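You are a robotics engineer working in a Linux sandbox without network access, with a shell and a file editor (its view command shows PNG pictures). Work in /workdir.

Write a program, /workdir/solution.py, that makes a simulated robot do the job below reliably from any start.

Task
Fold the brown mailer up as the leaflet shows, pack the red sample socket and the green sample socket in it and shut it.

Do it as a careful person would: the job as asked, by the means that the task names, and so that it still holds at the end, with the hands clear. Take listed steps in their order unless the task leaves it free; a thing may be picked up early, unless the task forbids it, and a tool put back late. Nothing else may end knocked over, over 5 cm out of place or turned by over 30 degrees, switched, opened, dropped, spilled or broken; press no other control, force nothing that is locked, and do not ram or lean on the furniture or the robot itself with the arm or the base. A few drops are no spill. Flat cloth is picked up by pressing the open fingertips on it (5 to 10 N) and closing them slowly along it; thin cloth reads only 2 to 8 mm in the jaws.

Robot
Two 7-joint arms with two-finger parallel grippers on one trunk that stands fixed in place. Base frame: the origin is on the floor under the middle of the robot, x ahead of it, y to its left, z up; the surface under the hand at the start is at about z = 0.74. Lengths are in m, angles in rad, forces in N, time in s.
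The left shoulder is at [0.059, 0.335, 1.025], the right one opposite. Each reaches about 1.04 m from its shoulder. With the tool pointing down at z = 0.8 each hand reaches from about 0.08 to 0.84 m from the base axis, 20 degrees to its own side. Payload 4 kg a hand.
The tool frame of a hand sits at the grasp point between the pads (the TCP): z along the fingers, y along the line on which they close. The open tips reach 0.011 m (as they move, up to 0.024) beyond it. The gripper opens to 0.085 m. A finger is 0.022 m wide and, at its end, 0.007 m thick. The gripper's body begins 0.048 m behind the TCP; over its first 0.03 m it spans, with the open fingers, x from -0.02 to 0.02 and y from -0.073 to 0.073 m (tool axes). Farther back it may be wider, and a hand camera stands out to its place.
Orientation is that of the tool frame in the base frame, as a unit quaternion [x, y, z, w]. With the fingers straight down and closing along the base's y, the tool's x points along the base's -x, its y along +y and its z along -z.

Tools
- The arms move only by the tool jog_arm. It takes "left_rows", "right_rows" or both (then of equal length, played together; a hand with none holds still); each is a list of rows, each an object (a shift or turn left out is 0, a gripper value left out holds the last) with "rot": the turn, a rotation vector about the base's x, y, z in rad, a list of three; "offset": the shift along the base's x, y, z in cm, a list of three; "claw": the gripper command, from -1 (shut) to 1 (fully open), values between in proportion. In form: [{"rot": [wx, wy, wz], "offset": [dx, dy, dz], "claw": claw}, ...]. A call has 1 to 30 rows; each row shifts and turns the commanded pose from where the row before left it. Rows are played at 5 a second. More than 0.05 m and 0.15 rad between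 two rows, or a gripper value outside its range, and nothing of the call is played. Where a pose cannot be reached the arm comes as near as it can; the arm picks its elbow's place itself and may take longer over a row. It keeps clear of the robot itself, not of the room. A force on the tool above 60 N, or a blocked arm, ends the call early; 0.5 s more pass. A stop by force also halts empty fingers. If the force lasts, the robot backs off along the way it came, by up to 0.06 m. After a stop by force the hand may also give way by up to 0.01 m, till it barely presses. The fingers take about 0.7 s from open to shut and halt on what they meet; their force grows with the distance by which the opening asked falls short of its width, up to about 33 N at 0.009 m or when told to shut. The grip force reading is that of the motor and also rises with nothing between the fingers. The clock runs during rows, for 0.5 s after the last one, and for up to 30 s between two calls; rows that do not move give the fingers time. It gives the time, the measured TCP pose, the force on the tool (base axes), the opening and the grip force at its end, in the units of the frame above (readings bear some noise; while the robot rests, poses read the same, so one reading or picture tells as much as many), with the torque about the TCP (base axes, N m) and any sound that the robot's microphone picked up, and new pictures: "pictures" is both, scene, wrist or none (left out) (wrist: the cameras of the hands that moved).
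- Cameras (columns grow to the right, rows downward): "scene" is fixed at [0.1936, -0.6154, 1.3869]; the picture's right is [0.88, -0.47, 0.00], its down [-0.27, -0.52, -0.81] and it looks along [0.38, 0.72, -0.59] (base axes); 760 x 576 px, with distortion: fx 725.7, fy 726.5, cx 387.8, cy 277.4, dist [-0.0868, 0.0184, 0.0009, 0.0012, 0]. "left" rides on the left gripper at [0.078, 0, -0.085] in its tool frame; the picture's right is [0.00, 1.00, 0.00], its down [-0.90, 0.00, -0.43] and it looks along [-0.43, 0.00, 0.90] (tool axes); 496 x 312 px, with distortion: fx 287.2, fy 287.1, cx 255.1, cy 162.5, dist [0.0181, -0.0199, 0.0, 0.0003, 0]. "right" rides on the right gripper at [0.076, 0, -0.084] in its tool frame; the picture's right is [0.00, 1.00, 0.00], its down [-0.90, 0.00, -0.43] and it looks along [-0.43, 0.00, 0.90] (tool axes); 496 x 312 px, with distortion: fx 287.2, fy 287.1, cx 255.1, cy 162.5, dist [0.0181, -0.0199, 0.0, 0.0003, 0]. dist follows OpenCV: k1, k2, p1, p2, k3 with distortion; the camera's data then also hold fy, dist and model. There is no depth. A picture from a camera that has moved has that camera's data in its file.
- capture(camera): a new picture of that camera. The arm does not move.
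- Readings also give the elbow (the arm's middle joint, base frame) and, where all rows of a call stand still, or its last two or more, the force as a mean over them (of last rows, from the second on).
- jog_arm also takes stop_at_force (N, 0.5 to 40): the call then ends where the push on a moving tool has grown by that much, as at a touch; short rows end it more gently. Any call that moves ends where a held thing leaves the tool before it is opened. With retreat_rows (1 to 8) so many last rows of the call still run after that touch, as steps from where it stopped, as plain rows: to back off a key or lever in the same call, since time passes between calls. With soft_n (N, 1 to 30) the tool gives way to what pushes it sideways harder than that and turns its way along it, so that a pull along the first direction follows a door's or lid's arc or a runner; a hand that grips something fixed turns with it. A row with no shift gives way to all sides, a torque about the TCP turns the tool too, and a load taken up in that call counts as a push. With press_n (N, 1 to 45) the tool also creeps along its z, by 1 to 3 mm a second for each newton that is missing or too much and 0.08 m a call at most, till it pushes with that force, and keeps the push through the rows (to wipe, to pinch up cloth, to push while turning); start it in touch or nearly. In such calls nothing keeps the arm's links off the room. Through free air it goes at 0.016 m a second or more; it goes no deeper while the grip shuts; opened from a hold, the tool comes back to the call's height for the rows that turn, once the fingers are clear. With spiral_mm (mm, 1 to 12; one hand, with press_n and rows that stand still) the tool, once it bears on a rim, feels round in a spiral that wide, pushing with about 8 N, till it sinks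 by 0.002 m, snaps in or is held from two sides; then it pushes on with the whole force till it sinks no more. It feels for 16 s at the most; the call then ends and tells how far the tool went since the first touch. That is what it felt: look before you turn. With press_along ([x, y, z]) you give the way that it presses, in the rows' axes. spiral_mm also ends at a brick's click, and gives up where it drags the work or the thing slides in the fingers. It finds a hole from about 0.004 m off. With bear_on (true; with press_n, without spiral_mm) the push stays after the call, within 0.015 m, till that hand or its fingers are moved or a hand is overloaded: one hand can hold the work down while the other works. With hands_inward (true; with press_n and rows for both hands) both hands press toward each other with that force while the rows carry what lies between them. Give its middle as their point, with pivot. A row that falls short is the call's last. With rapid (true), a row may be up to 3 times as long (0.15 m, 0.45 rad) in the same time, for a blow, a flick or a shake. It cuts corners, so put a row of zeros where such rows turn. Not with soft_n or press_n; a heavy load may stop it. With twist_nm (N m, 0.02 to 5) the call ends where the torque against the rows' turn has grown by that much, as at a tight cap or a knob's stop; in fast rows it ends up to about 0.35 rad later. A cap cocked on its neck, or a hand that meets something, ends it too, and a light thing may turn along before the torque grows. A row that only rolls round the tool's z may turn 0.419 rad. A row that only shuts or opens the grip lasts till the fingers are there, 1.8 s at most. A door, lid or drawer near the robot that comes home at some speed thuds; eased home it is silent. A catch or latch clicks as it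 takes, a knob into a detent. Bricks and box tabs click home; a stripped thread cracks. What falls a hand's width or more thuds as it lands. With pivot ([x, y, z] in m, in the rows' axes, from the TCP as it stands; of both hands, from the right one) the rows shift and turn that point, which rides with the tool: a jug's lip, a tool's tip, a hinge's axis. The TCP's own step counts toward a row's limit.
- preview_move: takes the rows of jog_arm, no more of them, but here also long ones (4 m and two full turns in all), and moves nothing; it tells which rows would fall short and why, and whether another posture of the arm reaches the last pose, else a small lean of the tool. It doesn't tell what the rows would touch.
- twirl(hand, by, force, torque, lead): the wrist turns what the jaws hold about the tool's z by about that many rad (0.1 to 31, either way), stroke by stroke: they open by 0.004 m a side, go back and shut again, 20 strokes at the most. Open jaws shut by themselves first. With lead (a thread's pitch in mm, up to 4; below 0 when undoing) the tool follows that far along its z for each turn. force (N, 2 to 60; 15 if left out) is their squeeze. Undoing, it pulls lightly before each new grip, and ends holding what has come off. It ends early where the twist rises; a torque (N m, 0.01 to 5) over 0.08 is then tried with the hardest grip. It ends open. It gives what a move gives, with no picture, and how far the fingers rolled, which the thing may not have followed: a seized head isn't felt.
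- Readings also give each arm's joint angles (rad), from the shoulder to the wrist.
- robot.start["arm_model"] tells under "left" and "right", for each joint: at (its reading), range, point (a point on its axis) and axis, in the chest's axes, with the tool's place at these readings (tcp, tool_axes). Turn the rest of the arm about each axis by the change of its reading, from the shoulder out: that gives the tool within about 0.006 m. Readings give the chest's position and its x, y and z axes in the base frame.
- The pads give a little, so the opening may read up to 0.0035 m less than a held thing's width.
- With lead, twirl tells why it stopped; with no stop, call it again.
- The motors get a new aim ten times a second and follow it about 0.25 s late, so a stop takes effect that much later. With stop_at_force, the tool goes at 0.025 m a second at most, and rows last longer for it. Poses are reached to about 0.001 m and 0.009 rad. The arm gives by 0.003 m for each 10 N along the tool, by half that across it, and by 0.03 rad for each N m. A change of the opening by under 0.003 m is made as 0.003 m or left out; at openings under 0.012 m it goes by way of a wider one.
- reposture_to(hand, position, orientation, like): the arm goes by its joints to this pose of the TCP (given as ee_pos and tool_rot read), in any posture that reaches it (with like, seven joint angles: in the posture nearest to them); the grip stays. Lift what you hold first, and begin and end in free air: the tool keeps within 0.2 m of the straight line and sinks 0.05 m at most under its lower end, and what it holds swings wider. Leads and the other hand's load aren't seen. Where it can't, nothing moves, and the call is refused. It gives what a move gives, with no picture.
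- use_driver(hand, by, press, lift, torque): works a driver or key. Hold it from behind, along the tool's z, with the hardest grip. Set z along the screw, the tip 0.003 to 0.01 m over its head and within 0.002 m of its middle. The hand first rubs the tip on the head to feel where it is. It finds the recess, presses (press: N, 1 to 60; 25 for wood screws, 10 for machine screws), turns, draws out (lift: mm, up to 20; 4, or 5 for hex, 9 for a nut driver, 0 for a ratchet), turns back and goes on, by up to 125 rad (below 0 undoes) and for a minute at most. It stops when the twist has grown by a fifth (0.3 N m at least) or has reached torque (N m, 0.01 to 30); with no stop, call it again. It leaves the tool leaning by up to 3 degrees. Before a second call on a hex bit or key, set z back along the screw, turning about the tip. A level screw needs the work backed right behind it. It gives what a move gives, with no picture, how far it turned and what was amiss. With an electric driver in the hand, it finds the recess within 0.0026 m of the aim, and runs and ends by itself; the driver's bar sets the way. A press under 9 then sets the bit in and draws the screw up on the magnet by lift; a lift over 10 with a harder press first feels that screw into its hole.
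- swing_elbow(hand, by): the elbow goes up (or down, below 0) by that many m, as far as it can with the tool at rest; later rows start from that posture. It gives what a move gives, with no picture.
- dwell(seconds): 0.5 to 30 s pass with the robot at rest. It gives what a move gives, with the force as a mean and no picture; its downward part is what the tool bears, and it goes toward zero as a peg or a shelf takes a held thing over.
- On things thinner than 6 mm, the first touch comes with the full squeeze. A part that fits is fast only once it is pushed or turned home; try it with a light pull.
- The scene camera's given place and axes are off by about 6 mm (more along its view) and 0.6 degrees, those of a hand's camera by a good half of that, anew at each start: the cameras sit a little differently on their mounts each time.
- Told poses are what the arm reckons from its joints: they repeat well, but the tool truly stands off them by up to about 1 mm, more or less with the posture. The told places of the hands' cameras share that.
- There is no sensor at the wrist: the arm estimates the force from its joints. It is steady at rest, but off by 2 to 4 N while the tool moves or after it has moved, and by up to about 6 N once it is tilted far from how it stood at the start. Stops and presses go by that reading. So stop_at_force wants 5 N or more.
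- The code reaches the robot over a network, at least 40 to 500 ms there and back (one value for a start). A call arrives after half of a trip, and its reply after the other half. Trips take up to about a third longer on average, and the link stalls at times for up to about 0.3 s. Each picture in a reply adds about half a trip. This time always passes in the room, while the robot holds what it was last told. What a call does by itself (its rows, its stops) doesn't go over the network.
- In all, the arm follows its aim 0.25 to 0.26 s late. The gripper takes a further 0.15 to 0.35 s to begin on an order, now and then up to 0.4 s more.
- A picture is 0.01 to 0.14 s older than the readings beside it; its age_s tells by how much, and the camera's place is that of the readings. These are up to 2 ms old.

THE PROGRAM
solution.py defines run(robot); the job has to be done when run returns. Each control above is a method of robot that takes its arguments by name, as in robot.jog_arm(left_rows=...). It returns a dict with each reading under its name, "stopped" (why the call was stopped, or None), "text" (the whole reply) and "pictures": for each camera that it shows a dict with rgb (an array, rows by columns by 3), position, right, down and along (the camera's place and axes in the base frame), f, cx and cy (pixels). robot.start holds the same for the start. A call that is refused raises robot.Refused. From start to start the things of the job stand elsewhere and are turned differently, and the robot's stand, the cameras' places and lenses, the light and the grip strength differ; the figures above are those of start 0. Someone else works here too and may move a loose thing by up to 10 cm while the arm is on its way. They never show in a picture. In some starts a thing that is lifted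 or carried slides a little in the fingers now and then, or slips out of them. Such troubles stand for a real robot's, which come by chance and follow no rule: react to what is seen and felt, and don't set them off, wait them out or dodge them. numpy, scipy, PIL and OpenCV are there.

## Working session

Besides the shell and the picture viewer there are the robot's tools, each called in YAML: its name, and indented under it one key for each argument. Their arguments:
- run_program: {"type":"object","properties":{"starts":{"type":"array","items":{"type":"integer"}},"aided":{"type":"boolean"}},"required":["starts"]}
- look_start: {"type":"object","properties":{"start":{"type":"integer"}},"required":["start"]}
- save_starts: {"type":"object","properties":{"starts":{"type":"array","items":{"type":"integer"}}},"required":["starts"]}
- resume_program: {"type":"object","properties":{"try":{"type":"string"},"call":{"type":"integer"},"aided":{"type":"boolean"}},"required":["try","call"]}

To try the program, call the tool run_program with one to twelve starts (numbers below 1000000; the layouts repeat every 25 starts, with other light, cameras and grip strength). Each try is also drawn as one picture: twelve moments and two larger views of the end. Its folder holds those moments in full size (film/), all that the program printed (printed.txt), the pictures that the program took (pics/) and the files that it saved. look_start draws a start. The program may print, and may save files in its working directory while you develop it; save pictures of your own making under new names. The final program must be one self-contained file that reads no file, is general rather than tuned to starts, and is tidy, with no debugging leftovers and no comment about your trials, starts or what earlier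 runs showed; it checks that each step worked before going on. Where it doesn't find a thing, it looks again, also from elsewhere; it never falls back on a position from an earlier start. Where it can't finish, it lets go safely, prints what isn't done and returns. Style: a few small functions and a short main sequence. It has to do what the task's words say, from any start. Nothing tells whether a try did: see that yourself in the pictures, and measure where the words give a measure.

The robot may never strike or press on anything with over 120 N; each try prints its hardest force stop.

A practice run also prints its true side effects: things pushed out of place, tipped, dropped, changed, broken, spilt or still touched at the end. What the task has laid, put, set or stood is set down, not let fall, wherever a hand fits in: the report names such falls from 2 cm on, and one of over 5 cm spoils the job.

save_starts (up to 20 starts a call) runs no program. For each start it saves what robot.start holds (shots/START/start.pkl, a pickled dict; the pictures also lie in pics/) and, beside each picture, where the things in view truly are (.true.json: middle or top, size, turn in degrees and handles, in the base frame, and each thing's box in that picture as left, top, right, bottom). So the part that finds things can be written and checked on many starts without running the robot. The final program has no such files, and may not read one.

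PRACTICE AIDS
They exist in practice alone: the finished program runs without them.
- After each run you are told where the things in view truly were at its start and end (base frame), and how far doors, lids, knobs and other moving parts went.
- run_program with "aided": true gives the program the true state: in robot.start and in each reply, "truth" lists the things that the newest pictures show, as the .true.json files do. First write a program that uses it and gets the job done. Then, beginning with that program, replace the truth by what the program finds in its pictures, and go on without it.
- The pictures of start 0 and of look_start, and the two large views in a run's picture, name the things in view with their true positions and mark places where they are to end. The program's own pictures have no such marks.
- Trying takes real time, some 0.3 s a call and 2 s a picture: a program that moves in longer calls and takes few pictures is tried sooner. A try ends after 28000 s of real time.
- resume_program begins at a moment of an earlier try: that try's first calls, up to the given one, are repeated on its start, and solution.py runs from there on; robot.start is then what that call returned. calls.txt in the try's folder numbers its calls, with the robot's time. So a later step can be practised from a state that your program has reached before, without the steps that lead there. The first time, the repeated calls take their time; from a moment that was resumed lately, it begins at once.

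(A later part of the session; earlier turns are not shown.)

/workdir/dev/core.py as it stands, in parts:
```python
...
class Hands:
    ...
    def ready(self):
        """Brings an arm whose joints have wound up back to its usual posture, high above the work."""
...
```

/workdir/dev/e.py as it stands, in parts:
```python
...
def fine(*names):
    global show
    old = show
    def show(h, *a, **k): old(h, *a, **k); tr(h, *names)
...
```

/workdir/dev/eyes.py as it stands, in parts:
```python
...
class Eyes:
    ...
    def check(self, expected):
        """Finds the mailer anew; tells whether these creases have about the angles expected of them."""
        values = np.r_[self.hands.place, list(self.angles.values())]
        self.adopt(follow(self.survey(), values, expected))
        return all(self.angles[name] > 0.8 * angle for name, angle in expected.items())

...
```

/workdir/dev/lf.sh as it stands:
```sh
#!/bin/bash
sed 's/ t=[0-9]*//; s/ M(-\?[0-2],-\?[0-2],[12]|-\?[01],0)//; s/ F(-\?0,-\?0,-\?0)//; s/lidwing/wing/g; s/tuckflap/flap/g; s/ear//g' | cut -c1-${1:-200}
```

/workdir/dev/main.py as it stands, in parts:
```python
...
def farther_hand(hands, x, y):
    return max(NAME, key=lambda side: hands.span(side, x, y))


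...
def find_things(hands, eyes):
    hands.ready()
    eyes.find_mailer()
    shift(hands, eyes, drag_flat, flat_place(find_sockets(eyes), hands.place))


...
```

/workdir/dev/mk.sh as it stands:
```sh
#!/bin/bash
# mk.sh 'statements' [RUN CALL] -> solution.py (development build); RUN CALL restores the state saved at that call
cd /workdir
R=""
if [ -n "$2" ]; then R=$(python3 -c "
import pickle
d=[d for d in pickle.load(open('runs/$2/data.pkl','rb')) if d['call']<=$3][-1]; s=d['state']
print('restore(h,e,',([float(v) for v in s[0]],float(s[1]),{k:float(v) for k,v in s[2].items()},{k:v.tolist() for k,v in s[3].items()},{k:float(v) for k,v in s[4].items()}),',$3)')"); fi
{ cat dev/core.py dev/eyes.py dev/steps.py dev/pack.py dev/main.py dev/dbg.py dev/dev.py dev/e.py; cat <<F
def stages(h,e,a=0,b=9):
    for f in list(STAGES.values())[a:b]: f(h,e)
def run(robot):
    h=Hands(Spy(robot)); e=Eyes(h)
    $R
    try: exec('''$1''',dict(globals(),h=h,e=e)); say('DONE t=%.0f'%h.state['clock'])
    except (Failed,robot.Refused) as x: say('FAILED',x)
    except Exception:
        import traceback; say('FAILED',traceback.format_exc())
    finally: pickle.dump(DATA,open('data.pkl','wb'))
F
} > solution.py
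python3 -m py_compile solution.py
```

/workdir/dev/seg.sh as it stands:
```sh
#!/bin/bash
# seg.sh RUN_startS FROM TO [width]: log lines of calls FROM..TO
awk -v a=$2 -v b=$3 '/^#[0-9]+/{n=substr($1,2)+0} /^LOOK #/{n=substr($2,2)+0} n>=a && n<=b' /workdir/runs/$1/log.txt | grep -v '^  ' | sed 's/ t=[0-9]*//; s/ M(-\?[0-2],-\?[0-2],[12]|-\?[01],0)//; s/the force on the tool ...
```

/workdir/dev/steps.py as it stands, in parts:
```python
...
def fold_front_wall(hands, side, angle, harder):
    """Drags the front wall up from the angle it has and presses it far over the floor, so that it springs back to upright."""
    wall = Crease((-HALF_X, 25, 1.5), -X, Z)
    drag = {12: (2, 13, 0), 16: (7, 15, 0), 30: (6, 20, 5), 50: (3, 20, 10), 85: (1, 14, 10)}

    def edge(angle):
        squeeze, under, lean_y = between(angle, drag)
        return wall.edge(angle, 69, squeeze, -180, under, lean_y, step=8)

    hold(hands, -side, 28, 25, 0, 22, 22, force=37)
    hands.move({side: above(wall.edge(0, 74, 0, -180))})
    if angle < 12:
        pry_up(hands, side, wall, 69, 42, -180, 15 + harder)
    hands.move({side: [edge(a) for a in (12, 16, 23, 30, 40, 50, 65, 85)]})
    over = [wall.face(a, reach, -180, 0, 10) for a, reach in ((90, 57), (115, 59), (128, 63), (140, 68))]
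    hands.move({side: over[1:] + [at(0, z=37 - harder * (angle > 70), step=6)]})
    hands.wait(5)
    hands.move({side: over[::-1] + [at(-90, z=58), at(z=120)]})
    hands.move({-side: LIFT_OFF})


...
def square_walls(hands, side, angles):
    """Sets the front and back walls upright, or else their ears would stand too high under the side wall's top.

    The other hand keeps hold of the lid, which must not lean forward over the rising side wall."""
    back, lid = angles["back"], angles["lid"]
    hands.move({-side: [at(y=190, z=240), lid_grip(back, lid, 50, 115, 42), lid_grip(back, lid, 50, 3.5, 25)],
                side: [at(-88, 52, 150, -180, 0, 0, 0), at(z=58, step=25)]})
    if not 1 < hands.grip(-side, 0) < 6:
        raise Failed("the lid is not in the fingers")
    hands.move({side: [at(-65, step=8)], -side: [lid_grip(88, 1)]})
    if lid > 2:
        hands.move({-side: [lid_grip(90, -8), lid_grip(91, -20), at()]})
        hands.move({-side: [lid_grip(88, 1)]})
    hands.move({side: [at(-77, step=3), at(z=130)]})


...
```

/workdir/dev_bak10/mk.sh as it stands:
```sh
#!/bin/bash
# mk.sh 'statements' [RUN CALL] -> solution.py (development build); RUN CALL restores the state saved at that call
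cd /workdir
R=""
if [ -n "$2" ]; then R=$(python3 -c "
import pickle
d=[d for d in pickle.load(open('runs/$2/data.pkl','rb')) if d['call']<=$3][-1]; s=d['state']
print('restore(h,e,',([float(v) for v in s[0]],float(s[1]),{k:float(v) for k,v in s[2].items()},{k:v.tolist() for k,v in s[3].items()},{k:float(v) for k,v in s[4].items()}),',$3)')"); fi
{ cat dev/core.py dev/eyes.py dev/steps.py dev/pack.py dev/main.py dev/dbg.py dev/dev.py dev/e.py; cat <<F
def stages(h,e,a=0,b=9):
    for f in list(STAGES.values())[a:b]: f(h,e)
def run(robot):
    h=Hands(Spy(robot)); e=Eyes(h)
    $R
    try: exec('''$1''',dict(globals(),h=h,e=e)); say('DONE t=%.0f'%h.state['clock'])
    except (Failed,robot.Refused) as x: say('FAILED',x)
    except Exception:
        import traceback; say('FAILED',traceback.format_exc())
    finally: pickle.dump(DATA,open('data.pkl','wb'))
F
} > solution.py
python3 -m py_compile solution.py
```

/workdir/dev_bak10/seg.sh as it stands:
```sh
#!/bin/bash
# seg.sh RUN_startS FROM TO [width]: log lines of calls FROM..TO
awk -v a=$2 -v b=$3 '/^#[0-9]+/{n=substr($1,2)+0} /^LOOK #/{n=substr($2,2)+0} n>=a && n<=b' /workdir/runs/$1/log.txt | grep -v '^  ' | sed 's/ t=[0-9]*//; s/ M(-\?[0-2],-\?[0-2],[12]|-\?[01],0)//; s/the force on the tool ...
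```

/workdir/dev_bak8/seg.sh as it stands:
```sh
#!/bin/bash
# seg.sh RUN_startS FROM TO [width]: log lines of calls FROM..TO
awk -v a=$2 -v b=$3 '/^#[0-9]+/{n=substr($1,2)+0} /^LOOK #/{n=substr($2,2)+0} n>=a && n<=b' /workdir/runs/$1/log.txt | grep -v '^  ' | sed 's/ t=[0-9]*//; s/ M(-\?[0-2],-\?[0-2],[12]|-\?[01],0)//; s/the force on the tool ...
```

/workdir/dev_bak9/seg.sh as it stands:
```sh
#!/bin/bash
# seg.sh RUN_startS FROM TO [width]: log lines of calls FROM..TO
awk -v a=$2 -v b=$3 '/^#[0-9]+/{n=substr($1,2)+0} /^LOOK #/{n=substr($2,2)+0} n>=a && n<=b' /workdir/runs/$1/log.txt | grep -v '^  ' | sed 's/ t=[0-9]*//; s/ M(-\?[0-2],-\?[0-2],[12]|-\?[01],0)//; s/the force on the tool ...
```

```bash
cd /workdir; sed -i 's/lid_grip(88, 1/lid_grip(87, 0.5/g' dev/steps.py; cat >> dev/e.py <<'E'
def exp4(h, e):
    find_things(h, e)
    fine('front','Lfe')
    side = farther_hand(h, -134, 25)
    for harder in (0, 5, 10):
        h.ready(); fold_front_wall(h, side, e.angles["front"], harder); e.check({"front": 86})
E
dev/mk.sh 'exp4(h,e)'; sed -n 60,400p dev/eyes.py
```

```text
                    for a, b in ((24, 21), (21, 24))[::pair]], 39.5, 45),
             prism([(1.5 + 21 * cos(a), 21 * sin(a)) for a in range(0, 360, 20)], 45, 53.5),
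             prism(rectangle(15, 26.5, -10.5, 10.5), 45, 53)]

    def solids(self, values):
        return [spin(values[2]).apply(part) + [*values[:2], TABLE] for part in self.parts]


class View:
    """A picture from a hand's camera, free of distortion, with the fingers left out."""

    def __init__(self, side, picture, tcp, tool, gap):
        self.side = side
        self.position = np.array(picture["position"]) * 1000
        self.axes = np.array([picture["right"], picture["down"], picture["along"]])
        self.lens = np.array([[picture["f"], 0, picture["cx"]], [0, picture["fy"], picture["cy"]], [0, 0, 1]])
        rgb = cv2.undistort(np.ascontiguousarray(picture["rgb"]), self.lens, np.array(picture["dist"], float))
        red, green, blue = np.log(cv2.GaussianBlur(rgb.astype(np.float32), (0, 0), 0.7) + 2).transpose(2, 0, 1)
        self.warmth = red - blue
        self.tints = {"red": red - green - 0.8 * np.abs(green - blue), "green": np.minimum(green - red, green - blue + 0.3)}
        tip = finger_length(gap)
        fingers = [tcp + tool.apply(np.vstack([prism(rectangle(-15, 15, gap / 2 - 5, gap / 2 + 15), tip - 40, tip + 4),
                                               prism(rectangle(-20, 20, gap / 2 - 5, 70), -50, -45)]) * [1, way, 1])
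                   for way in (1, -1)]
        self.clear = np.pad(self.draw(fingers, np.zeros(6))[3:-3, 3:-3] == 0, 3)
        hue = cv2.GaussianBlur(red - green - 0.35 * self.warmth, (0, 0), 1.2)
        gaudy = (np.abs(hue - np.median(hue[self.clear])) > 0.1).astype(np.uint8)
        self.plain = self.clear & (cv2.dilate(gaudy, np.ones((3, 3))) == 0)

    def project(self, points, mount):
        """mount is how far the camera sits off its told place (mm) and axes (degrees)."""
        local = ((points - self.position) @ self.axes.T - mount[:3]) @ cv2.Rodrigues(np.radians(mount[3:]))[0]
        return local[:, :2] / np.maximum(local[:, 2:], 10) * self.lens.diagonal()[:2] + self.lens[:2, 2]

    def on_level(self, column, row, z, mount):
        """The point at this height that a pixel shows, and its depth."""
        ray = cv2.Rodrigues(np.radians(mount[3:]))[0] @ np.linalg.solve(self.lens, [column, row, 1]) @ self.axes
        eye = self.position + mount[:3] @ self.axes
        depth = (z - eye[2]) / ray[2]
        return eye + depth * ray, depth

    def draw(self, solids, mount, scale=1):
        """The silhouette of convex solids."""
        mask = np.zeros([round(size * scale) for size in self.warmth.shape], np.uint8)
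        pixels = (((self.project(np.vstack(solids), mount) + 0.5) * scale - 0.5) * 8).astype(np.int32)
        for outline in np.split(pixels, np.cumsum([len(solid) for solid in solids])[:-1]):
            cv2.fillConvexPoly(mask, cv2.convexHull(outline), 1, shift=3)
        return mask


def sample(image, points):
    points = points.astype(np.float32).reshape(len(points), -1, 2)
    return cv2.remap(image.astype(np.float32), points[..., 0], points[..., 1], cv2.INTER_LINEAR)


class Fit:
    """Matches a shape's silhouette to where some views show its colour.

    colour(view, mask) gives an image from 0 (not that colour) to 1 and the pixels that count."""

    def __init__(self, shape, views, colour, mounts):
        self.shape, self.views, self.colour, self.mounts = shape, views, colour, mounts

    def masks(self, values, scale=1):
        solids = self.shape.solids(values)
        return [view.draw(solids, self.mounts[view.side], scale) for view in self.views]

    def best(self, candidates, near=None, scale=0.25):
        """The candidate whose silhouettes correlate best with the colour; near stays unless one is clearly better."""
        targets = []
        for view, mask in zip(self.views, self.masks(near) if near is not None else [None] * len(self.views)):
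            tone, valid = (cv2.resize(np.float32(image), None, fx=scale, fy=scale, interpolation=cv2.INTER_AREA)
                           for image in self.colour(view, mask))
            targets.append((valid > 0.5, tone[valid > 0.5] - tone[valid > 0.5].mean()))

        def score(values):
            shown = [(mask[valid], tone) for mask, (valid, tone) in zip(self.masks(values, scale), targets)]
            spread = sum(mask.sum() * (1 - mask.mean()) for mask, _ in shown)
            return sum(tone @ mask for mask, tone in shown) / np.sqrt(spread + 1)

        best = max(candidates, key=score)
        return near if near is not None and score(best) < 1.002 * score(near) else best

    def edges(self, view, solids, reach):
        """The points that lie on the silhouette, their normals, and by how many pixels the colour reaches beyond them."""
        mount = self.mounts[view.side]
        mask = cv2.morphologyEx(view.draw(solids, mount, 2), cv2.MORPH_CLOSE, np.ones((5, 5)))
        mask = cv2.resize(np.float32(mask), view.warmth.shape[::-1], interpolation=cv2.INTER_AREA)
        tone, valid = self.colour(view, mask > 0.5)
        soft = cv2.GaussianBlur(mask, (0, 0), 1.5)
        pixels = view.project(np.vstack(solids), mount)
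        normals = -np.hstack([sample(slope, pixels) for slope in np.gradient(soft)[::-1]])
        steep = np.linalg.norm(normals, axis=1)
        chosen = np.flatnonzero((steep > 0.15) & (sample(soft, pixels)[:, 0] < 0.72) & (sample(valid, pixels)[:, 0] > 0.9))
        normals = normals[chosen] / steep[chosen, None]
        across = pixels[chosen, None] + np.arange(-reach, reach + 1)[:, None] * normals[:, None]
        return chosen, normals, sample((tone - mask) * valid, across).sum(axis=1) if len(chosen) else np.zeros(0)

    def refine(self, values, spread, calibrate=False, reaches=(20, 20, 14, 14, 9, 9, 6, 6, 4, 4, 4)):
        """Gauss-Newton on the edges. spread tells how far each value may be off; calibrate also fits the cameras' mounts."""
        free = np.flatnonzero(spread)
        spread = np.r_[spread[free], 0.5, np.tile(np.repeat([3.0, 0.4], 3), 2) * (1 if calibrate else 1e-6)]
        values, change = np.array(values, float), np.zeros(len(spread))
        for reach in reaches:
            solids = self.shape.solids(values)
            points = np.vstack(solids)
            nudged = [np.vstack(self.shape.solids(values + 0.01 * unit)) for unit in np.eye(len(values))[free]]
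            matrix, vector = np.diag(spread ** -2), -change * spread ** -2
            for view in self.views:
                chosen, normals, offsets = self.edges(view, solids, reach)
                mount = self.mounts[view.side]
                here = view.project(points[chosen], mount)
                moved = [view.project(other[chosen], mount) for other in nudged] + [here + 0.01 * normals]
                moved += [view.project(points[chosen], mount + 0.01 * unit) if side == view.side else here
                          for side in NAME for unit in np.eye(6)]
                slopes = ((np.array(moved) - here) * normals).sum(axis=2) / 0.01
                offsets = offsets - change[len(free)]
                weights = 1 / (1 + (offsets * 5 / reach) ** 2) / (reach / 3) ** 2
                matrix += slopes * weights @ slopes.T
                vector += slopes @ (weights * offsets)
            step = np.linalg.solve(matrix, vector)
            change += step
            values[free] += step[:len(free)]
            for side, part in zip(NAME, step[-12:].reshape(2, 6)):
                self.mounts[side] = self.mounts[side] + part
        return values

    def misfit(self, values):
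        """The share of the silhouette that the colour contradicts, slivers aside."""
        wrong, area = 0, 1
        for view, mask in zip(self.views, self.masks(values)):
            tone, valid = self.colour(view, mask)
            differs = np.where(mask, ~binary_fill_holes(tone > 0.5), tone > 0.5) & valid
            wrong += cv2.morphologyEx(differs & cv2.dilate(mask, np.ones((25, 25))), cv2.MORPH_OPEN, np.ones((4, 4))).sum()
            area += (mask & valid).sum()
        return wrong / area if area > 300 else 1.0


def card(view, mask):
    """Card is warmer in colour than the table. The two levels are read inside and around the silhouette, if there is one."""
    low, high = np.percentile(view.warmth[view.plain], [20, 95])
    if mask is not None:
        inside = (cv2.erode(np.uint8(mask), np.ones((7, 7))) > 0) & view.plain
        around = (cv2.dilate(np.uint8(mask), np.ones((41, 41))) > cv2.dilate(np.uint8(mask), np.ones((7, 7)))) & view.plain
        if min(inside.sum(), around.sum()) > 300:
            low = np.median(view.warmth[around])
            high = max(np.percentile(view.warmth[inside], 35), low + 0.2)
    return np.clip((view.warmth - (low + high) / 2) / (high - low) * 1.4 + 0.5, 0, 1), view.plain


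def varied(values, name, angles):
    """The mailer's values with one crease at each of these angles."""
    return [np.where(np.arange(len(values)) == Mailer.index[name], angle, values) for angle in angles]


def search(fit, values, reach_x, reach_y):
    """The best place on a grid around these values."""
    return fit.best([values + np.r_[x, y, yaw, np.zeros(len(values) - 3)] for yaw in range(-45, 46, 15)
                     for x in np.linspace(-reach_x, reach_x, reach_x // 14) for y in np.linspace(-reach_y, reach_y, reach_y // 14)])


def follow(fit, values, expected):
    """Fits the mailer after a step that should have brought some creases to the expected angles."""
    values, spread = values.copy(), np.r_[30, 30, 15, np.full(len(values) - 3, 3.0)]
    for name, angle in expected.items():
        values[Mailer.index[name]], spread[Mailer.index[name]] = angle, 12
    best = fit.refine(values, spread)
    for names, afar in ((expected, False), (Mailer.panels, False), (Mailer.panels, True), (Mailer.panels, False)):
        misfit = fit.misfit(best)
        if misfit < (0.002 if names is expected else 0.01):
            break
        trial = search(fit, values, 126, 126) if afar else best
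        for name in names:
            trial = fit.best(varied(trial, name, range(0, 91, 10)), trial, 0.5)
        trial = fit.refine(trial, spread * (1 if names is expected else 3))
        if fit.misfit(trial) < misfit - 0.002:
            best = trial
    return best


def tint(colour):
    """Tells where a view shows a socket's red or green."""
    def tone(view, mask=None):
        level = view.tints[colour] - np.percentile(view.tints[colour][view.clear], 65)
        return np.clip((level - {"red": 0.33, "green": 0.25}[colour]) * 4 + 0.5, 0, 1), view.clear
    return tone


def spot(views, mounts, colour):
    """Where the largest full, round patch of this colour and of a socket's size lies, or None."""
    found = []
    for view in views:
        tone, valid = tint(colour)(view)
        depth = cv2.distanceTransform(np.uint8(binary_fill_holes(tone > 0.5) & valid), cv2.DIST_L2, 5)
        for row, column in np.argwhere((depth == cv2.dilate(depth, np.ones((31, 31)))) & (depth > 6)):
            point, distance = view.on_level(column, row, TABLE + 48, mounts[view.side])
            radius = depth[row, column] * distance / view.lens[0, 0]
            disc = cv2.circle(np.zeros(tone.shape, np.uint8), (int(column), int(row)), int(depth[row, column]), 1, -1)
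            if 15 < radius < 32 and distance < 700 and tone[disc > 0].mean() > 0.85:
                found.append((radius, *point))
    return np.array(max(found)[1:]) if found else None


class Eyes:
    """Keeps track of the mailer and finds the sockets, with the hands' cameras."""

    def __init__(self, hands):
        self.hands = hands
        self.mounts = {}
        self.views = []
        self.angles = dict.fromkeys(Mailer.panels, 0.0)

    def view(self, side):
        picture = self.hands.robot.capture(camera=NAME[side])["pictures"][NAME[side]]
        return View(side, picture, *self.hands.measured(side), self.hands.opening(side))

    def look(self, x, y, lean_y, turns):
        """Takes a picture with each hand from high above this place."""
        tips = {side: self.hands.tip(side) for side in NAME}
        self.hands.move({side: [at(y=max(tip[1], 150), z=max(tip[2], 130)), at(x, y, 250, turns[side], 0, lean_y, OPEN), at()]
                         for side, tip in tips.items()})
        return [self.view(side) for side in NAME]

    def survey(self):
        """Looks at the mailer from the front and from the back."""
        turns = {side: (10, -165) if self.hands.tip(side)[3] > -75 else (-165, 10) for side in NAME}
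        self.views = [view for i in range(2) for view in self.look(-10, 150, 20, {side: turns[side][i] for side in NAME})]
        return Fit(Mailer(), self.views, card, self.mounts)

    def adopt(self, values):
        self.hands.place = values[:3]
        self.angles = dict(zip(Mailer.panels, values[3:]))

    def find_mailer(self):
        """Finds the flat mailer and uses its outline to tell how the cameras sit on their mounts."""
        flat = np.zeros(len(Mailer.panels))
        spread = np.r_[50, 50, 20, flat]
        for place in ((410, 50), (450, -100), (450, 200), (560, 50)):
            self.mounts = {side: np.zeros(6) for side in NAME}
            self.adopt(np.r_[place, 0, flat])
            fit = self.survey()
            values = fit.refine(search(fit, np.r_[place, 0, flat], 154, 210), spread)
            if fit.misfit(values) < 0.15:
                self.adopt(values)
                fit.views = fit.views + self.survey().views
                values = fit.refine(fit.refine(values, spread), spread, True, (9, 6, 6, 4, 4, 4, 3, 3))
                if fit.misfit(values) < 0.02:
                    return self.adopt(values)
        raise Failed("the flat mailer is not to be seen")

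    def check(self, expected):
        """Finds the mailer anew; tells whether these creases have about the angles expected of them."""
        values = np.r_[self.hands.place, list(self.angles.values())]
        self.adopt(follow(self.survey(), values, expected))
        return all(self.angles[name] > 0.8 * angle for name, angle in expected.items())

    def find_socket(self, colour):
        """Where a socket stands, from the last survey or else from new pictures around the mailer."""
        point = spot(self.views, self.mounts, colour)
        for x, y, lean_y, turn in ((100, 230, 0, -165), (60, 260, 0, 10), (-60, 300, -10, -165), (180, 150, 20, -165)):
            if point is None:
                self.views = self.views + self.look(x, y, lean_y, dict.fromkeys(NAME, turn))
                self.hands.move(dict.fromkeys(NAME, [at(-10, 150, lean_y=20)]))
                point = spot(self.views, self.mounts, colour)
        if point is None:
            raise Failed(f"the {colour} socket is not to be seen")
        return point

    def sight(self, side, colour):
        """The x, y and yaw of a socket below a hand, or None."""
        fit, spread = Fit(Socket(), [self.view(side)], tint(colour), self.mounts), np.r_[10, 10, 20]
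        point = spot(fit.views, self.mounts, colour)
        if point is None:
            return None
        values = fit.best([np.r_[point[:2], yaw] for yaw in range(0, 360, 15)], scale=0.5)
        values = fit.refine(values, spread, reaches=(14, 9, 6, 6))
        return fit.best([fit.refine(values + [0, 0, yaw], spread, reaches=(6, 4, 4)) for yaw in range(0, 360, 90)], scale=1)

    def still_there(self, side, colour, socket):
        return Fit(Socket(), [self.view(side)], tint(colour), self.mounts).misfit(socket) < 0.25
```

run_program:
  starts: [184,188]
  aided: true

```text
start 184: the program ran to its end; ended at 178 s after 65 calls; force stops 0; side effects: none; picture: runs/053_start184/film.png
truly, at the start (base frame, m): brown mailer middle [0.451, 0.112, 0.741], turned -105.0 degrees; red sample socket middle [0.618, 0.325, 0.768], turned 62.0 degrees; brown mailer inside top [0.455, 0.111, 0.743], turned -105.0 degrees; green sample socket middle [0.636, -0.136, 0.768], turned 4.0 degrees; socket lid middle [0.615, 0.327, 0.794], turned to -0.0 degrees (shut 0.0, open 115.0); blackened bulb middle [0.363, -0.495, 0.781], turned -90.0 degrees; scrap tray middle [0.478, -0.63, 0.757], turned -90.0 degrees; brown mailer left inner wall middle [0.505, 0.308, 0.741], turned to 0.0 degrees (shut 90.0, open 0.0); yellow plug middle [0.494, 0.442, 0.746], turned 90.0 degrees; brown mailer left wall top middle [0.495, 0.272, 0.741], turned to 0.0 degrees (shut 90.0, open 0.0); new bulb middle [0.363, -0.435, 0.781], turned -90.0 degrees; green plug middle [0.442, 0.442, 0.746], turned 90.0 degrees; brown mailer left outer wall middle [0.485, 0.236, 0.741], turned to -0.0 degrees (shut 90.0, open 0.0); bulb holder middle [0.363, -0.465, 0.75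], turned -90.0 degrees; red plug middle [0.39, 0.442, 0.746], turned 90.0 degrees; brown mailer left back ear middle [0.565, 0.199, 0.741], turned to 0.0 degrees (shut 90.0, open 0.0)
truly, at the end (base frame, m): brown mailer middle [0.456, 0.109, 0.741], turned -104.0 degrees; red sample socket middle [0.618, 0.325, 0.768], turned 62.0 degrees; brown mailer inside top [0.459, 0.108, 0.743], turned -104.0 degrees; green sample socket middle [0.636, -0.136, 0.768], turned 4.0 degrees; brown mailer left front ear middle [0.418, 0.231, 0.775], turned to -34.1 degrees (shut 90.0, open 0.0); brown mailer right front ear middle [0.366, 0.018, 0.775], turned to -34.1 degrees (shut 90.0, open 0.0); socket lid middle [0.615, 0.327, 0.794], turned to -0.0 degrees (shut 0.0, open 115.0); brown mailer right wall top middle [0.417, -0.052, 0.742], turned to -0.0 degrees (shut 90.0, open 0.0); brown mailer left wall top middle [0.495, 0.27, 0.742], turned to -0.0 degrees (shut 90.0, open 0.0); brown mailer left outer wall middle [0.486, 0.234, 0.742], turned to 0.0 degrees (shut 90.0, open 0.0); brown mailer right outer wall middle [0.425, -0.015, 0.742], turned to 0.0 degrees (shut 90.0, open 0.0); brown mailer right inner wall middle [0.408, -0.088, 0.742], turned to -0.0 degrees (shut 90.0, open 0.0); brown mailer left inner wall middle [0.503, 0.307, 0.742], turned to -0.0 degrees (shut 90.0, open 0.0); brown mailer front wall middle [0.405, 0.122, 0.776], turned to 93.3 degrees (shut 90.0, open 0.0); brown mailer left back ear middle [0.567, 0.199, 0.742], turned to 0.0 degrees (shut 90.0, open 0.0); brown mailer right back ear middle [0.513, -0.022, 0.742], turned to 0.0 degrees (shut 90.0, open 0.0)
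truly, parts that move: socket lid turns from 0 (shut) to 115 (open) degrees: -0 at the start, -0 to -0 on the way, -0 at the end; brown mailer left inner wall turns from 90 (shut) to 0 (open) degrees: 0 at the start, 0 to 0 on the way, -0 at the end; brown mailer left wall top turns from 90 (shut) to 0 (open) degrees: 0 at the start, 0 to 0 on the way, -0 at the end; brown mailer left outer wall turns from 90 (shut) to 0 (open) degrees: -0 at the start, -0 to 0.3 on the way, 0 at the end; brown mailer left back ear turns from 90 (shut) to 0 (open) degrees: 0 at the start, 0 to 0 on the way, 0 at the end; brown mailer left front ear turns from 90 (shut) to 0 (open) degrees: -0 at the start, -63.6 to -0 on the way, -34.1 at the end; brown mailer left lid wing turns from 90 (shut) to 0 (open) degrees: 0 at the start, 0 to 0 on the way, 0 at the end; brown mailer right inner wall turns from 90 (shut) to 0 (open) degrees: 0 at the start, 0 to 0 on the way, -0 at the end

start 188: the program ran to its end; ended at 192 s after 65 calls; force stops 0; side effects: none; picture: runs/053_start188/film.png
truly, at the start (base frame, m): brown mailer middle [0.484, -0.017, 0.741], turned -120.0 degrees; red sample socket middle [0.67, 0.194, 0.768], turned -81.0 degrees; brown mailer inside top [0.488, -0.019, 0.743], turned -120.0 degrees; green sample socket middle [0.593, -0.279, 0.768], turned 131.0 degrees; socket lid middle [0.589, -0.282, 0.794], turned to -0.0 degrees (shut 0.0, open 115.0); caged glass middle [0.513, -0.395, 0.794], turned 0.0 degrees; brown mailer right back ear middle [0.503, -0.159, 0.741], turned to 0.0 degrees (shut 90.0, open 0.0); brown mailer right lid wing middle [0.582, -0.197, 0.741], turned to 0.0 degrees (shut 90.0, open 0.0); brown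 mailer left front ear middle [0.466, 0.126, 0.741], turned to -0.0 degrees (shut 90.0, open 0.0); brown mailer right wall top middle [0.401, -0.16, 0.741], turned to 0.0 degrees (shut 90.0, open 0.0); brown mailer right inner wall middle [0.383, -0.192, 0.741], turned to 0.0 degrees (shut 90.0, open 0.0); brown mailer right outer wall middle [0.42, -0.127, 0.741], turned to -0.0 degrees (shut 90.0, open 0.0); brown mailer front wall middle [0.408, 0.027, 0.741], turned to 0.0 degrees (shut 90.0, open 0.0); brown mailer left outer wall middle [0.548, 0.094, 0.741], turned to -0.0 degrees (shut 90.0, open 0.0); brown mailer left wall top middle [0.567, 0.127, 0.741], turned to 0.0 degrees (shut 90.0, open 0.0); brown mailer back wall middle [0.561, -0.061, 0.741], turned to -0.0 degrees (shut 90.0, open 0.0)
truly, at the end (base frame, m): brown mailer middle [0.489, -0.021, 0.742], turned -118.0 degrees; red sample socket middle [0.67, 0.194, 0.768], turned -81.0 degrees; brown mailer inside top [0.493, -0.023, 0.743], turned -118.0 degrees; green sample socket middle [0.593, -0.279, 0.768], turned 131.0 degrees; brown mailer right front ear middle [0.38, -0.087, 0.775], turned to -34.2 degrees (shut 90.0, open 0.0); brown mailer left front ear middle [0.483, 0.107, 0.775], turned to -34.2 degrees (shut 90.0, open 0.0); socket lid middle [0.674, 0.195, 0.794], turned to -0.0 degrees (shut 0.0, open 115.0); brown mailer right wall top middle [0.411, -0.167, 0.742], turned to -0.0 degrees (shut 90.0, open 0.0); brown mailer right outer wall middle [0.429, -0.134, 0.742], turned to 0.0 degrees (shut 90.0, open 0.0); brown mailer left wall top middle [0.568, 0.126, 0.742], turned to -0.1 degrees (shut 90.0, open 0.0); brown mailer left outer wall middle [0.55, 0.092, 0.742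], turned to 0.1 degrees (shut 90.0, open 0.0); brown mailer right inner wall middle [0.394, -0.2, 0.742], turned to -0.0 degrees (shut 90.0, open 0.0); brown mailer left inner wall middle [0.585, 0.158, 0.742], turned to -0.0 degrees (shut 90.0, open 0.0); brown mailer front wall middle [0.444, 0.004, 0.776], turned to 93.3 degrees (shut 90.0, open 0.0); brown mailer right back ear middle [0.513, -0.162, 0.742], turned to 0.1 degrees (shut 90.0, open 0.0); brown mailer left back ear middle [0.62, 0.039, 0.742], turned to 0.1 degrees (shut 90.0, open 0.0)
truly, parts that move: socket lid turns from 0 (shut) to 115 (open) degrees: -0 at the start, -0 to -0 on the way, -0 at the end; brown mailer right back ear turns from 90 (shut) to 0 (open) degrees: 0 at the start, 0 to 0.1 on the way, 0.1 at the end; brown mailer right lid wing turns from 90 (shut) to 0 (open) degrees: 0 at the start, 0 to 0 on the way, 0 at the end; brown mailer left front ear turns from 90 (shut) to 0 (open) degrees: -0 at the start, -63.2 to -0 on the way, -34.2 at the end; brown mailer right wall top turns from 90 (shut) to 0 (open) degrees: 0 at the start, -0.1 to 0 on the way, -0 at the end; brown mailer right inner wall turns from 90 (shut) to 0 (open) degrees: 0 at the start, 0 to 0 on the way, -0 at the end; brown mailer right outer wall turns from 90 (shut) to 0 (open) degrees: -0 at the start, -0 to 0.2 on the way, 0 at the end; brown mailer front wall turns from 90 (shut) to 0 (open) degrees: 0 at the start, 0 to 156.6 on the way, 93.3 at the end
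```

```bash
cd /workdir; cat > dev/fl.sh <<'E'
#!/bin/bash
# fl.sh RUN_startS [width]: log with the fine traces folded in
cat /workdir/runs/$1/log.txt | sed 's/ j-\?[0-9]*,[0-9]*,-\?[0-9]*//g' | awk '/^     \[/{gsub(/[\x27()\[\] ]/,""); printf "   {%s}", $0; next}{printf "\n%s", $0}' | cut -c1-${2:-200}
E
chmod +x dev/fl.sh; for s in 184 188; do dev/fl.sh 053_start$s | grep -E "wait|LOOK|truth|STOP|FAIL|front=14"; done
```

```text
LOOK #14 flat (452,112,-15) e(1,-0,0.0) [0,0,0]
  truth 
#21 p t=57 r(-143,25,2) F(2,-0,0) M(6,-0,1|1,0) front=14    {front,14.0,Lfe,0.0}
#23 front_wa t=63 r(-8,21,40) F(-10,2,7) M(6,-0,1|1,0) front=143 Lfe=-16 Rfe=-16    {front,143.2,Lfe,-15.6}
#24 wait t=69 M(6,-0,1|1,0) Lfe=-23 Rfe=-23    {front,145.0,Lfe,-23.1}
LOOK #32 front R (455,110,-13) e(1,-0,0.6) front=85/84 [85,0,-0]
  truth front=84 Lfe=-9 Rfe=-9
#40 front_wa t=112 r(-7,23,37) F(-11,4,9) M(0,0,1|-1,0) front=149 Lfe=-32 Rfe=-32    {front,149.0,Lfe,-31.9}
#41 wait t=118 M(0,0,1|-1,0) front=151 Lfe=-46 Rfe=-46    {front,151.4,Lfe,-46.1}
LOOK #49 front R (455,109,-13) e(0,-1,0.7) front=90/90 [90,0,-0]
  truth front=90 Lfe=-23 Rfe=-23
#57 wait t=164 M(1,0,1|-1,0) front=157 Lfe=-64 Rfe=-64    {front,156.7,Lfe,-63.6}
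LOOK #65 front R (456,109,-13) e(-0,-0,0.7) front=93/93 [93,1,-1]
  truth front=93 Lfe=-34 Rfe=-34
LOOK #12 flat (484,-16,-30) e(0,1,0.1) [0,0,0]
  truth 
#20 p t=49 r(-144,25,1) F(0,-1,1) M(8,-1,1|1,0) front=14    {front,13.8,Lfe,0.0}
#22 front_wa t=56 r(-8,22,39) F(-12,3,7) M(8,-1,1|1,0) front=143 Lfe=-15 Rfe=-15    {front,143.1,Lfe,-15.1}
#23 wait t=62 M(8,-1,1|1,0) front=145 Lfe=-24 Rfe=-24    {front,145.1,Lfe,-23.5}
LOOK #31 front R (487,-19,-28) e(0,0,-0.4) front=85/85 [85,0,-0]
  truth front=85 Lfe=-10 Rfe=-10
#39 front_wa t=111 r(-6,22,37) F(-9,3,12) M(2,-1,1|0,0) front=149 Lfe=-31 Rfe=-31    {front,148.6,Lfe,-31.0}
#40 wait t=117 M(3,-1,1|0,0) front=152 Lfe=-46 Rfe=-46    {front,151.6,Lfe,-46.1}
LOOK #48 front R (489,-20,-28) e(-0,0,-0.1) front=90/90 [90,1,-1]
  truth front=90 Lfe=-23 Rfe=-23
#57 wait t=173 M(2,-1,1|0,0) front=157 Lfe=-63 Rfe=-63    {front,156.6,Lfe,-63.2}
LOOK #65 front R (489,-20,-28) e(0,1,-0.1) front=93/93 [93,1,-1]
  truth front=93 Lfe=-34 Rfe=-34
```

```bash
cd /workdir; sed -i 's/at(0, z=37 - harder \* (angle > 70), step=6)/at(0, z=34 - harder * (angle > 70), step=6)/' dev/steps.py
grep -n "lock R" runs/048_start178/log.txt; awk '/LOOK.*lock R/{f=1} f' runs/048_start178/log.txt | sed 's/ t=[0-9]*//; s/ M([^)]*)//' | cut -c1-190 | head -150
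```

```text
277:LOOK #325 lock R (364,162,-6) e(-0,0,-0.2) [90,90,-1]
LOOK #325 lock R (364,162,-6) e(-0,0,-0.2) [90,90,-1]
  truth Lfe=90 Linner=87 Louter=90 Lwalltop=92 Rfe=90 Rinner=91 Router=90 Rwalltop=89
#326  l(100,230,250) F(1,-0,-0) j-77,81,141 r(102,231,249) F(-2,-2,-0) j-17,71,119 
  find red 2 (632,415) e(31.0,1.0) tilt88
  find green 0 (475,-94) e(0.7,0.7)
  joints [-50, 39, -77, 91, 39, 81, 141] [21, 23, -17, 87, 7, 71, 119]
  find red 0 (632,415) e(31.0,1.0) tilt88
  find red 0 (632,415) e(31.0,1.0) tilt88
#329 dle_sock l(238,281,200) F(1,1,-0) j-65,88,151 
SIGHT #330 red z200 None
STOPPED pack_socket red the fingers did not get round the red socket
#333 grip85 l(238,280,200) F(1,2,-0) j-65,87,151 
#334 off l(240,279,310) F(0,-1,-2) j-66,103,157 
  joints [-28, 50, -66, 46, 46, 103, 157] [22, 23, -17, 87, 7, 71, 119]
#335  l(-11,151,250) F(-0,-1,0) j-94,70,144 r(-10,150,250) F(-0,1,-0) j-26,47,120 
#338  l(-9,150,250) F(1,1,1) j-45,67,10 r(-10,150,250) F(-1,1,0) j-0,48,-47 
LOOK #340 pack_socket red (364,162,-6) e(-0,0,-0.2) [90,90,-1]
  truth Lfe=90 Linner=87 Louter=90 Lwalltop=92 Rfe=90 Rinner=91 Router=90 Rwalltop=89
#341  l(100,229,250) F(0,-0,-1) j-79,82,140 r(99,228,250) F(-3,1,1) j-24,71,116 
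  find red 2 (632,415) e(30.3,1.3) tilt88
  joints [-51, 41, -79, 91, 40, 82, 140] [18, 24, -24, 87, 10, 71, 116]
  find red 0 (632,415) e(30.3,1.3) tilt88
  find red 0 (632,415) e(30.3,1.3) tilt88
#344 dle_sock l(239,281,200) F(-1,-0,-1) j-68,89,150 
SIGHT #345 red z200 None
STOPPED pack_socket red the fingers did not get round the red socket
#348 grip85 l(239,281,200) F(-0,1,-1) j-68,89,150 
#349 off l(239,279,312) F(1,-1,-1) j-67,103,157 
  joints [-29, 51, -67, 46, 47, 103, 157] [18, 24, -24, 87, 10, 71, 116]
#350  l(-10,151,249) F(1,-1,-2) j-96,72,142 r(-10,151,250) F(-3,-0,1) j-33,47,118 
#353  l(-9,148,249) F(1,0,-0) j-47,67,9 r(-10,151,250) F(-4,1,0) j-5,48,-48 
LOOK #355 pack_socket red (364,162,-6) e(-0,0,-0.3) [90,90,-0]
  truth Lfe=90 Linner=87 Louter=90 Lwalltop=92 Rfe=90 Rinner=91 Router=90 Rwalltop=89
#356  l(101,232,250) F(1,-0,0) j-80,83,140 r(101,230,249) F(-3,-1,0) j-29,72,114 
  find red 2 (633,416) e(30.1,0.3) tilt88
  joints [-51, 42, -80, 90, 41, 83, 140] [14, 25, -29, 87, 12, 72, 114]
  find red 0 (633,416) e(30.1,0.3) tilt88
  find red 0 (633,416) e(30.1,0.3) tilt88
#359 dle_sock l(239,282,200) F(0,0,-1) j-69,89,149 
SIGHT #360 red z200 None
STOPPED pack_socket red the fingers did not get round the red socket
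#363 grip85 l(239,282,200) F(0,0,-1) j-69,89,149 
#364 off l(239,282,311) F(1,1,-0) j-69,103,157 
  joints [-29, 51, -69, 46, 48, 103, 157] [14, 25, -29, 87, 12, 72, 114]
#365  l(-10,150,249) F(1,1,0) j-98,72,140 r(-10,150,250) F(-3,1,-0) j-39,47,115 
#368  l(-10,150,249) F(2,0,-0) j-48,67,10 r(-10,150,250) F(-3,1,1) j-9,48,-49 
LOOK #370 pack_socket red (364,162,-6) e(-0,0,-0.2) [90,90,-1]
  truth Lfe=90 Linner=87 Louter=90 Lwalltop=92 Rfe=90 Rinner=91 Router=90 Rwalltop=89
#371  l(100,232,250) F(0,-1,1) j-81,84,139 r(101,229,250) F(-4,-0,-1) j-33,72,112 
  find red 2 (631,415) e(31.5,0.9) tilt88
  joints [-51, 43, -81, 90, 42, 84, 139] [12, 26, -33, 86, 14, 72, 112]
  find red 0 (631,415) e(31.5,0.9) tilt88
  find red 0 (631,415) e(31.5,0.9) tilt88
#374 dle_sock l(238,281,200) F(2,1,0) j-70,89,149 
SIGHT #375 red z200 (641,420) e(21.8,-3.4,69) tilt88
#376 dle_sock l(247,287,126) F(1,0,-1) j-53,75,81 
SIGHT #377 red z126 None
#378 dle_sock l(247,286,200) F(1,0,0) j-56,84,85 
SIGHT #379 red z200 None
STOPPED pack_socket red the fingers did not get round the red socket
#380 grip85 l(247,286,205) F(1,0,0) j-56,84,85 
#381 off l(244,270,314) F(2,1,-1) j-56,98,91 
  joints [-24, 45, -56, 51, 44, 98, 91] [12, 26, -33, 86, 14, 72, 112]
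#382  l(-10,150,250) F(1,1,-0) j-101,75,135 r(-10,150,250) F(-2,2,0) j-42,47,113 
#385  l(-10,150,250) F(1,-1,-0) j-51,67,8 r(-10,150,249) F(-3,2,-1) j-11,48,-50 
LOOK #387 pack_socket red (364,162,-6) e(-0,0,-0.3) [90,90,-1]
  truth Lfe=90 Linner=87 Louter=90 Lwalltop=92 Rfe=90 Rinner=91 Router=90 Rwalltop=89
#388  l(101,232,250) F(-0,-1,-1) j-84,86,137 r(100,231,250) F(-2,-1,-0) j-36,73,111 
  find red 2 (632,416) e(30.4,0.3) tilt88
FAILED four tries did not do it
```

```bash
cd /workdir; awk '/LOOK.*lock R/{exit} {print}' runs/048_start178/log.txt | grep -E "find red|LOOK|STOP|stopped" | cut -c1-150; dev/seg.sh 048_start178 1 60 150 | head -70
```

```text
LOOK #16 flat (366,206,23) e(-1,-0,0.9) [0,0,0]
  find red 0 (574,405) e(0.9,-3.4)
LOOK #30 drag_flat R (365,206,23) e(-0,1,0.6) [1,1,-1]
LOOK #44 drag_flat R (364,206,22) e(0,1,-0.1) [1,1,-1]
LOOK #58 drag_flat R (363,206,22) e(1,1,-0.3) [1,1,-1]
LOOK #72 drag_flat R (362,206,22) e(1,1,0.5) [1,1,-1]
LOOK #94 front R (365,206,23) e(-0,-0,0.1) front=85/86 [85,0,0]
  find red 0 (574,407) e(-0.2,-2.9)
LOOK #116 raise_back L (365,207,23) e(-0,0,0.7) back=42/? [86,42,6]
LOOK #135 crease_back L (364,207,23) e(-0,-0,0.2) back=87/? [76,87,12]
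  find red 8 (631,417) e(31.8,-1.0) tilt88
LOOK #167 slide_box R (364,161,-6) e(0,0,0.5) [86,84,10]
LOOK #188 ears L (364,162,-6) e(-1,1,0.6) Lfe=83/83 Lbe=85/84 [84,82,9]
LOOK #211 ears R (365,162,-6) e(0,-0,0.6) Rfe=86/84 Rbe=84/84 [84,77,14]
LOOK #234 raise R (365,162,-7) e(0,0,0.2) Router=40/39 [83,77,12]
LOOK #255 raise L (366,163,-7) e(-0,1,0.3) Louter=38/? [82,80,8]
LOOK #291 lock L (364,162,-6) e(0,0,0.9) [90,87,2]
#1  l(101,462,340) F(-1,2,-0) j45,89,-149 M(-33,206,1|22,0) 
#3  r(-24,2,340) F(-2,1,-1) j-1,86,134 M(-33,206,1|22,0) 
NOTE reposture [12, 24, 45, 77, -17, 86, -148] [45, 20, -1, 80, 0, 80, 134]
#5  l(-10,150,249) F(-0,-0,0) j-49,59,160 r(-10,150,251) F(-2,1,-1) j-50,54,140 M(-43,156,1|22,0) 
#8  l(-11,150,249) F(-0,-0,-0) j-19,61,-6 r(-10,150,250) F(-5,2,-0) j-16,56,-23 M(-43,156,1|22,0) 
#11  l(-10,150,251) F(0,-1,-1) j-4,66,8 r(-10,150,250) F(-3,-0,-0) j-21,64,-25 
#14  l(-10,150,251) F(0,0,-1) j37,63,175 r(-10,150,250) F(-1,-0,1) j-67,67,123 
LOOK #16 flat (366,206,23) e(-1,-0,0.9) [0,0,0]
#17  l(-6,150,340) F(1,0,-2) j32,79,163 
#19  l(-10,190,359) F(0,0,1) j-25,87,149 
NOTE reposture [13, -9, 37, 126, -17, 63, 175] [1, 43, -67, 81, 25, 67, 123]
#20  r(-1,0,122) F(-2,-1,-1) j-13,70,-43 
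#21  r(0,-0,3) F(-4,1,9) j-12,55,-46 
#22 down r(0,-0,3) F(-4,2,11) j-12,55,-46 
#23 flat r(4,-0,3) F(0,0,10) j-8,55,-60 M(-0,0,1|17,0) 
#24 flat r(-0,1,121) F(-2,0,-1) j-8,69,-59 M(-1,-1,1|17,0) 
#25  l(-9,150,250) F(0,1,0) j74,71,137 r(-10,150,250) F(-3,2,-2) j-18,53,-43 M(-1,-1,1|17,0) 
#28  l(-10,150,250) F(-0,0,-1) j116,68,15 r(-10,150,250) F(-0,1,-1) j-61,54,106 M(-1,-1,1|17,0) 
LOOK #30 drag_flat R (365,206,23) e(-0,1,0.6) [1,1,-1]
#31  l(37,146,340) F(1,-2,-2) j120,89,22 
#33  l(-10,189,359) F(3,0,-0) j-26,87,150 
NOTE reposture [92, -6, 116, 116, -14, 68, 15] [1, 31, -61, 94, 18, 54, 106]
#34  r(1,-1,122) F(-3,-0,-1) j-12,71,-44 
#35  r(0,-0,3) F(-3,-1,7) j-12,55,-46 
#36 down r(0,-0,3) F(-5,2,13) j-12,55,-46 
#37 flat r(3,0,3) F(1,-0,9) j-8,54,-60 M(-1,0,1|17,0) 
#38 flat r(-1,0,121) F(-3,0,-3) j-8,69,-59 M(-2,-1,2|17,0) 
#39  l(-10,150,250) F(0,-1,-0) j74,71,137 r(-9,150,250) F(-2,0,-0) j-16,53,-42 M(-2,-1,2|17,0) 
#42  l(-9,150,250) F(2,-2,-2) j115,68,16 r(-10,150,250) F(-2,1,-3) j-61,54,106 M(-2,-1,2|17,0) 
LOOK #44 drag_flat R (364,206,22) e(0,1,-0.1) [1,1,-1]
#45  l(36,146,341) F(1,1,-2) j120,89,21 
#47  l(-11,191,359) F(0,-1,-1) j-25,87,151 
NOTE reposture [90, -6, 115, 117, -14, 68, 16] [1, 31, -61, 95, 18, 54, 106]
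#48  r(1,-1,123) F(-2,-1,1) j-12,71,-44 
#49  r(-0,0,3) F(-4,1,6) j-10,55,-45 
#50 down r(-0,-0,3) F(-7,3,12) j-10,55,-45 
#51 flat r(3,-0,3) F(-1,1,12) j-6,55,-59 M(-3,-1,1|17,0) 
#52 flat r(-1,0,120) F(-2,-0,-1) j-8,69,-59 M(-4,-0,1|17,0) 
#53  l(-10,149,250) F(0,1,-1) j75,71,138 r(-10,151,251) F(-1,-0,0) j-16,54,-43 M(-4,-0,1|17,0) 
#56  l(-10,151,251) F(1,-0,2) j115,68,15 r(-10,150,250) F(-1,0,-1) j-61,54,107 M(-4,-0,1|17,0) 
LOOK #58 drag_flat R (363,206,22) e(1,1,-0.3) [1,1,-1]
#59  l(37,144,339) F(1,1,-1) j120,89,22 
```

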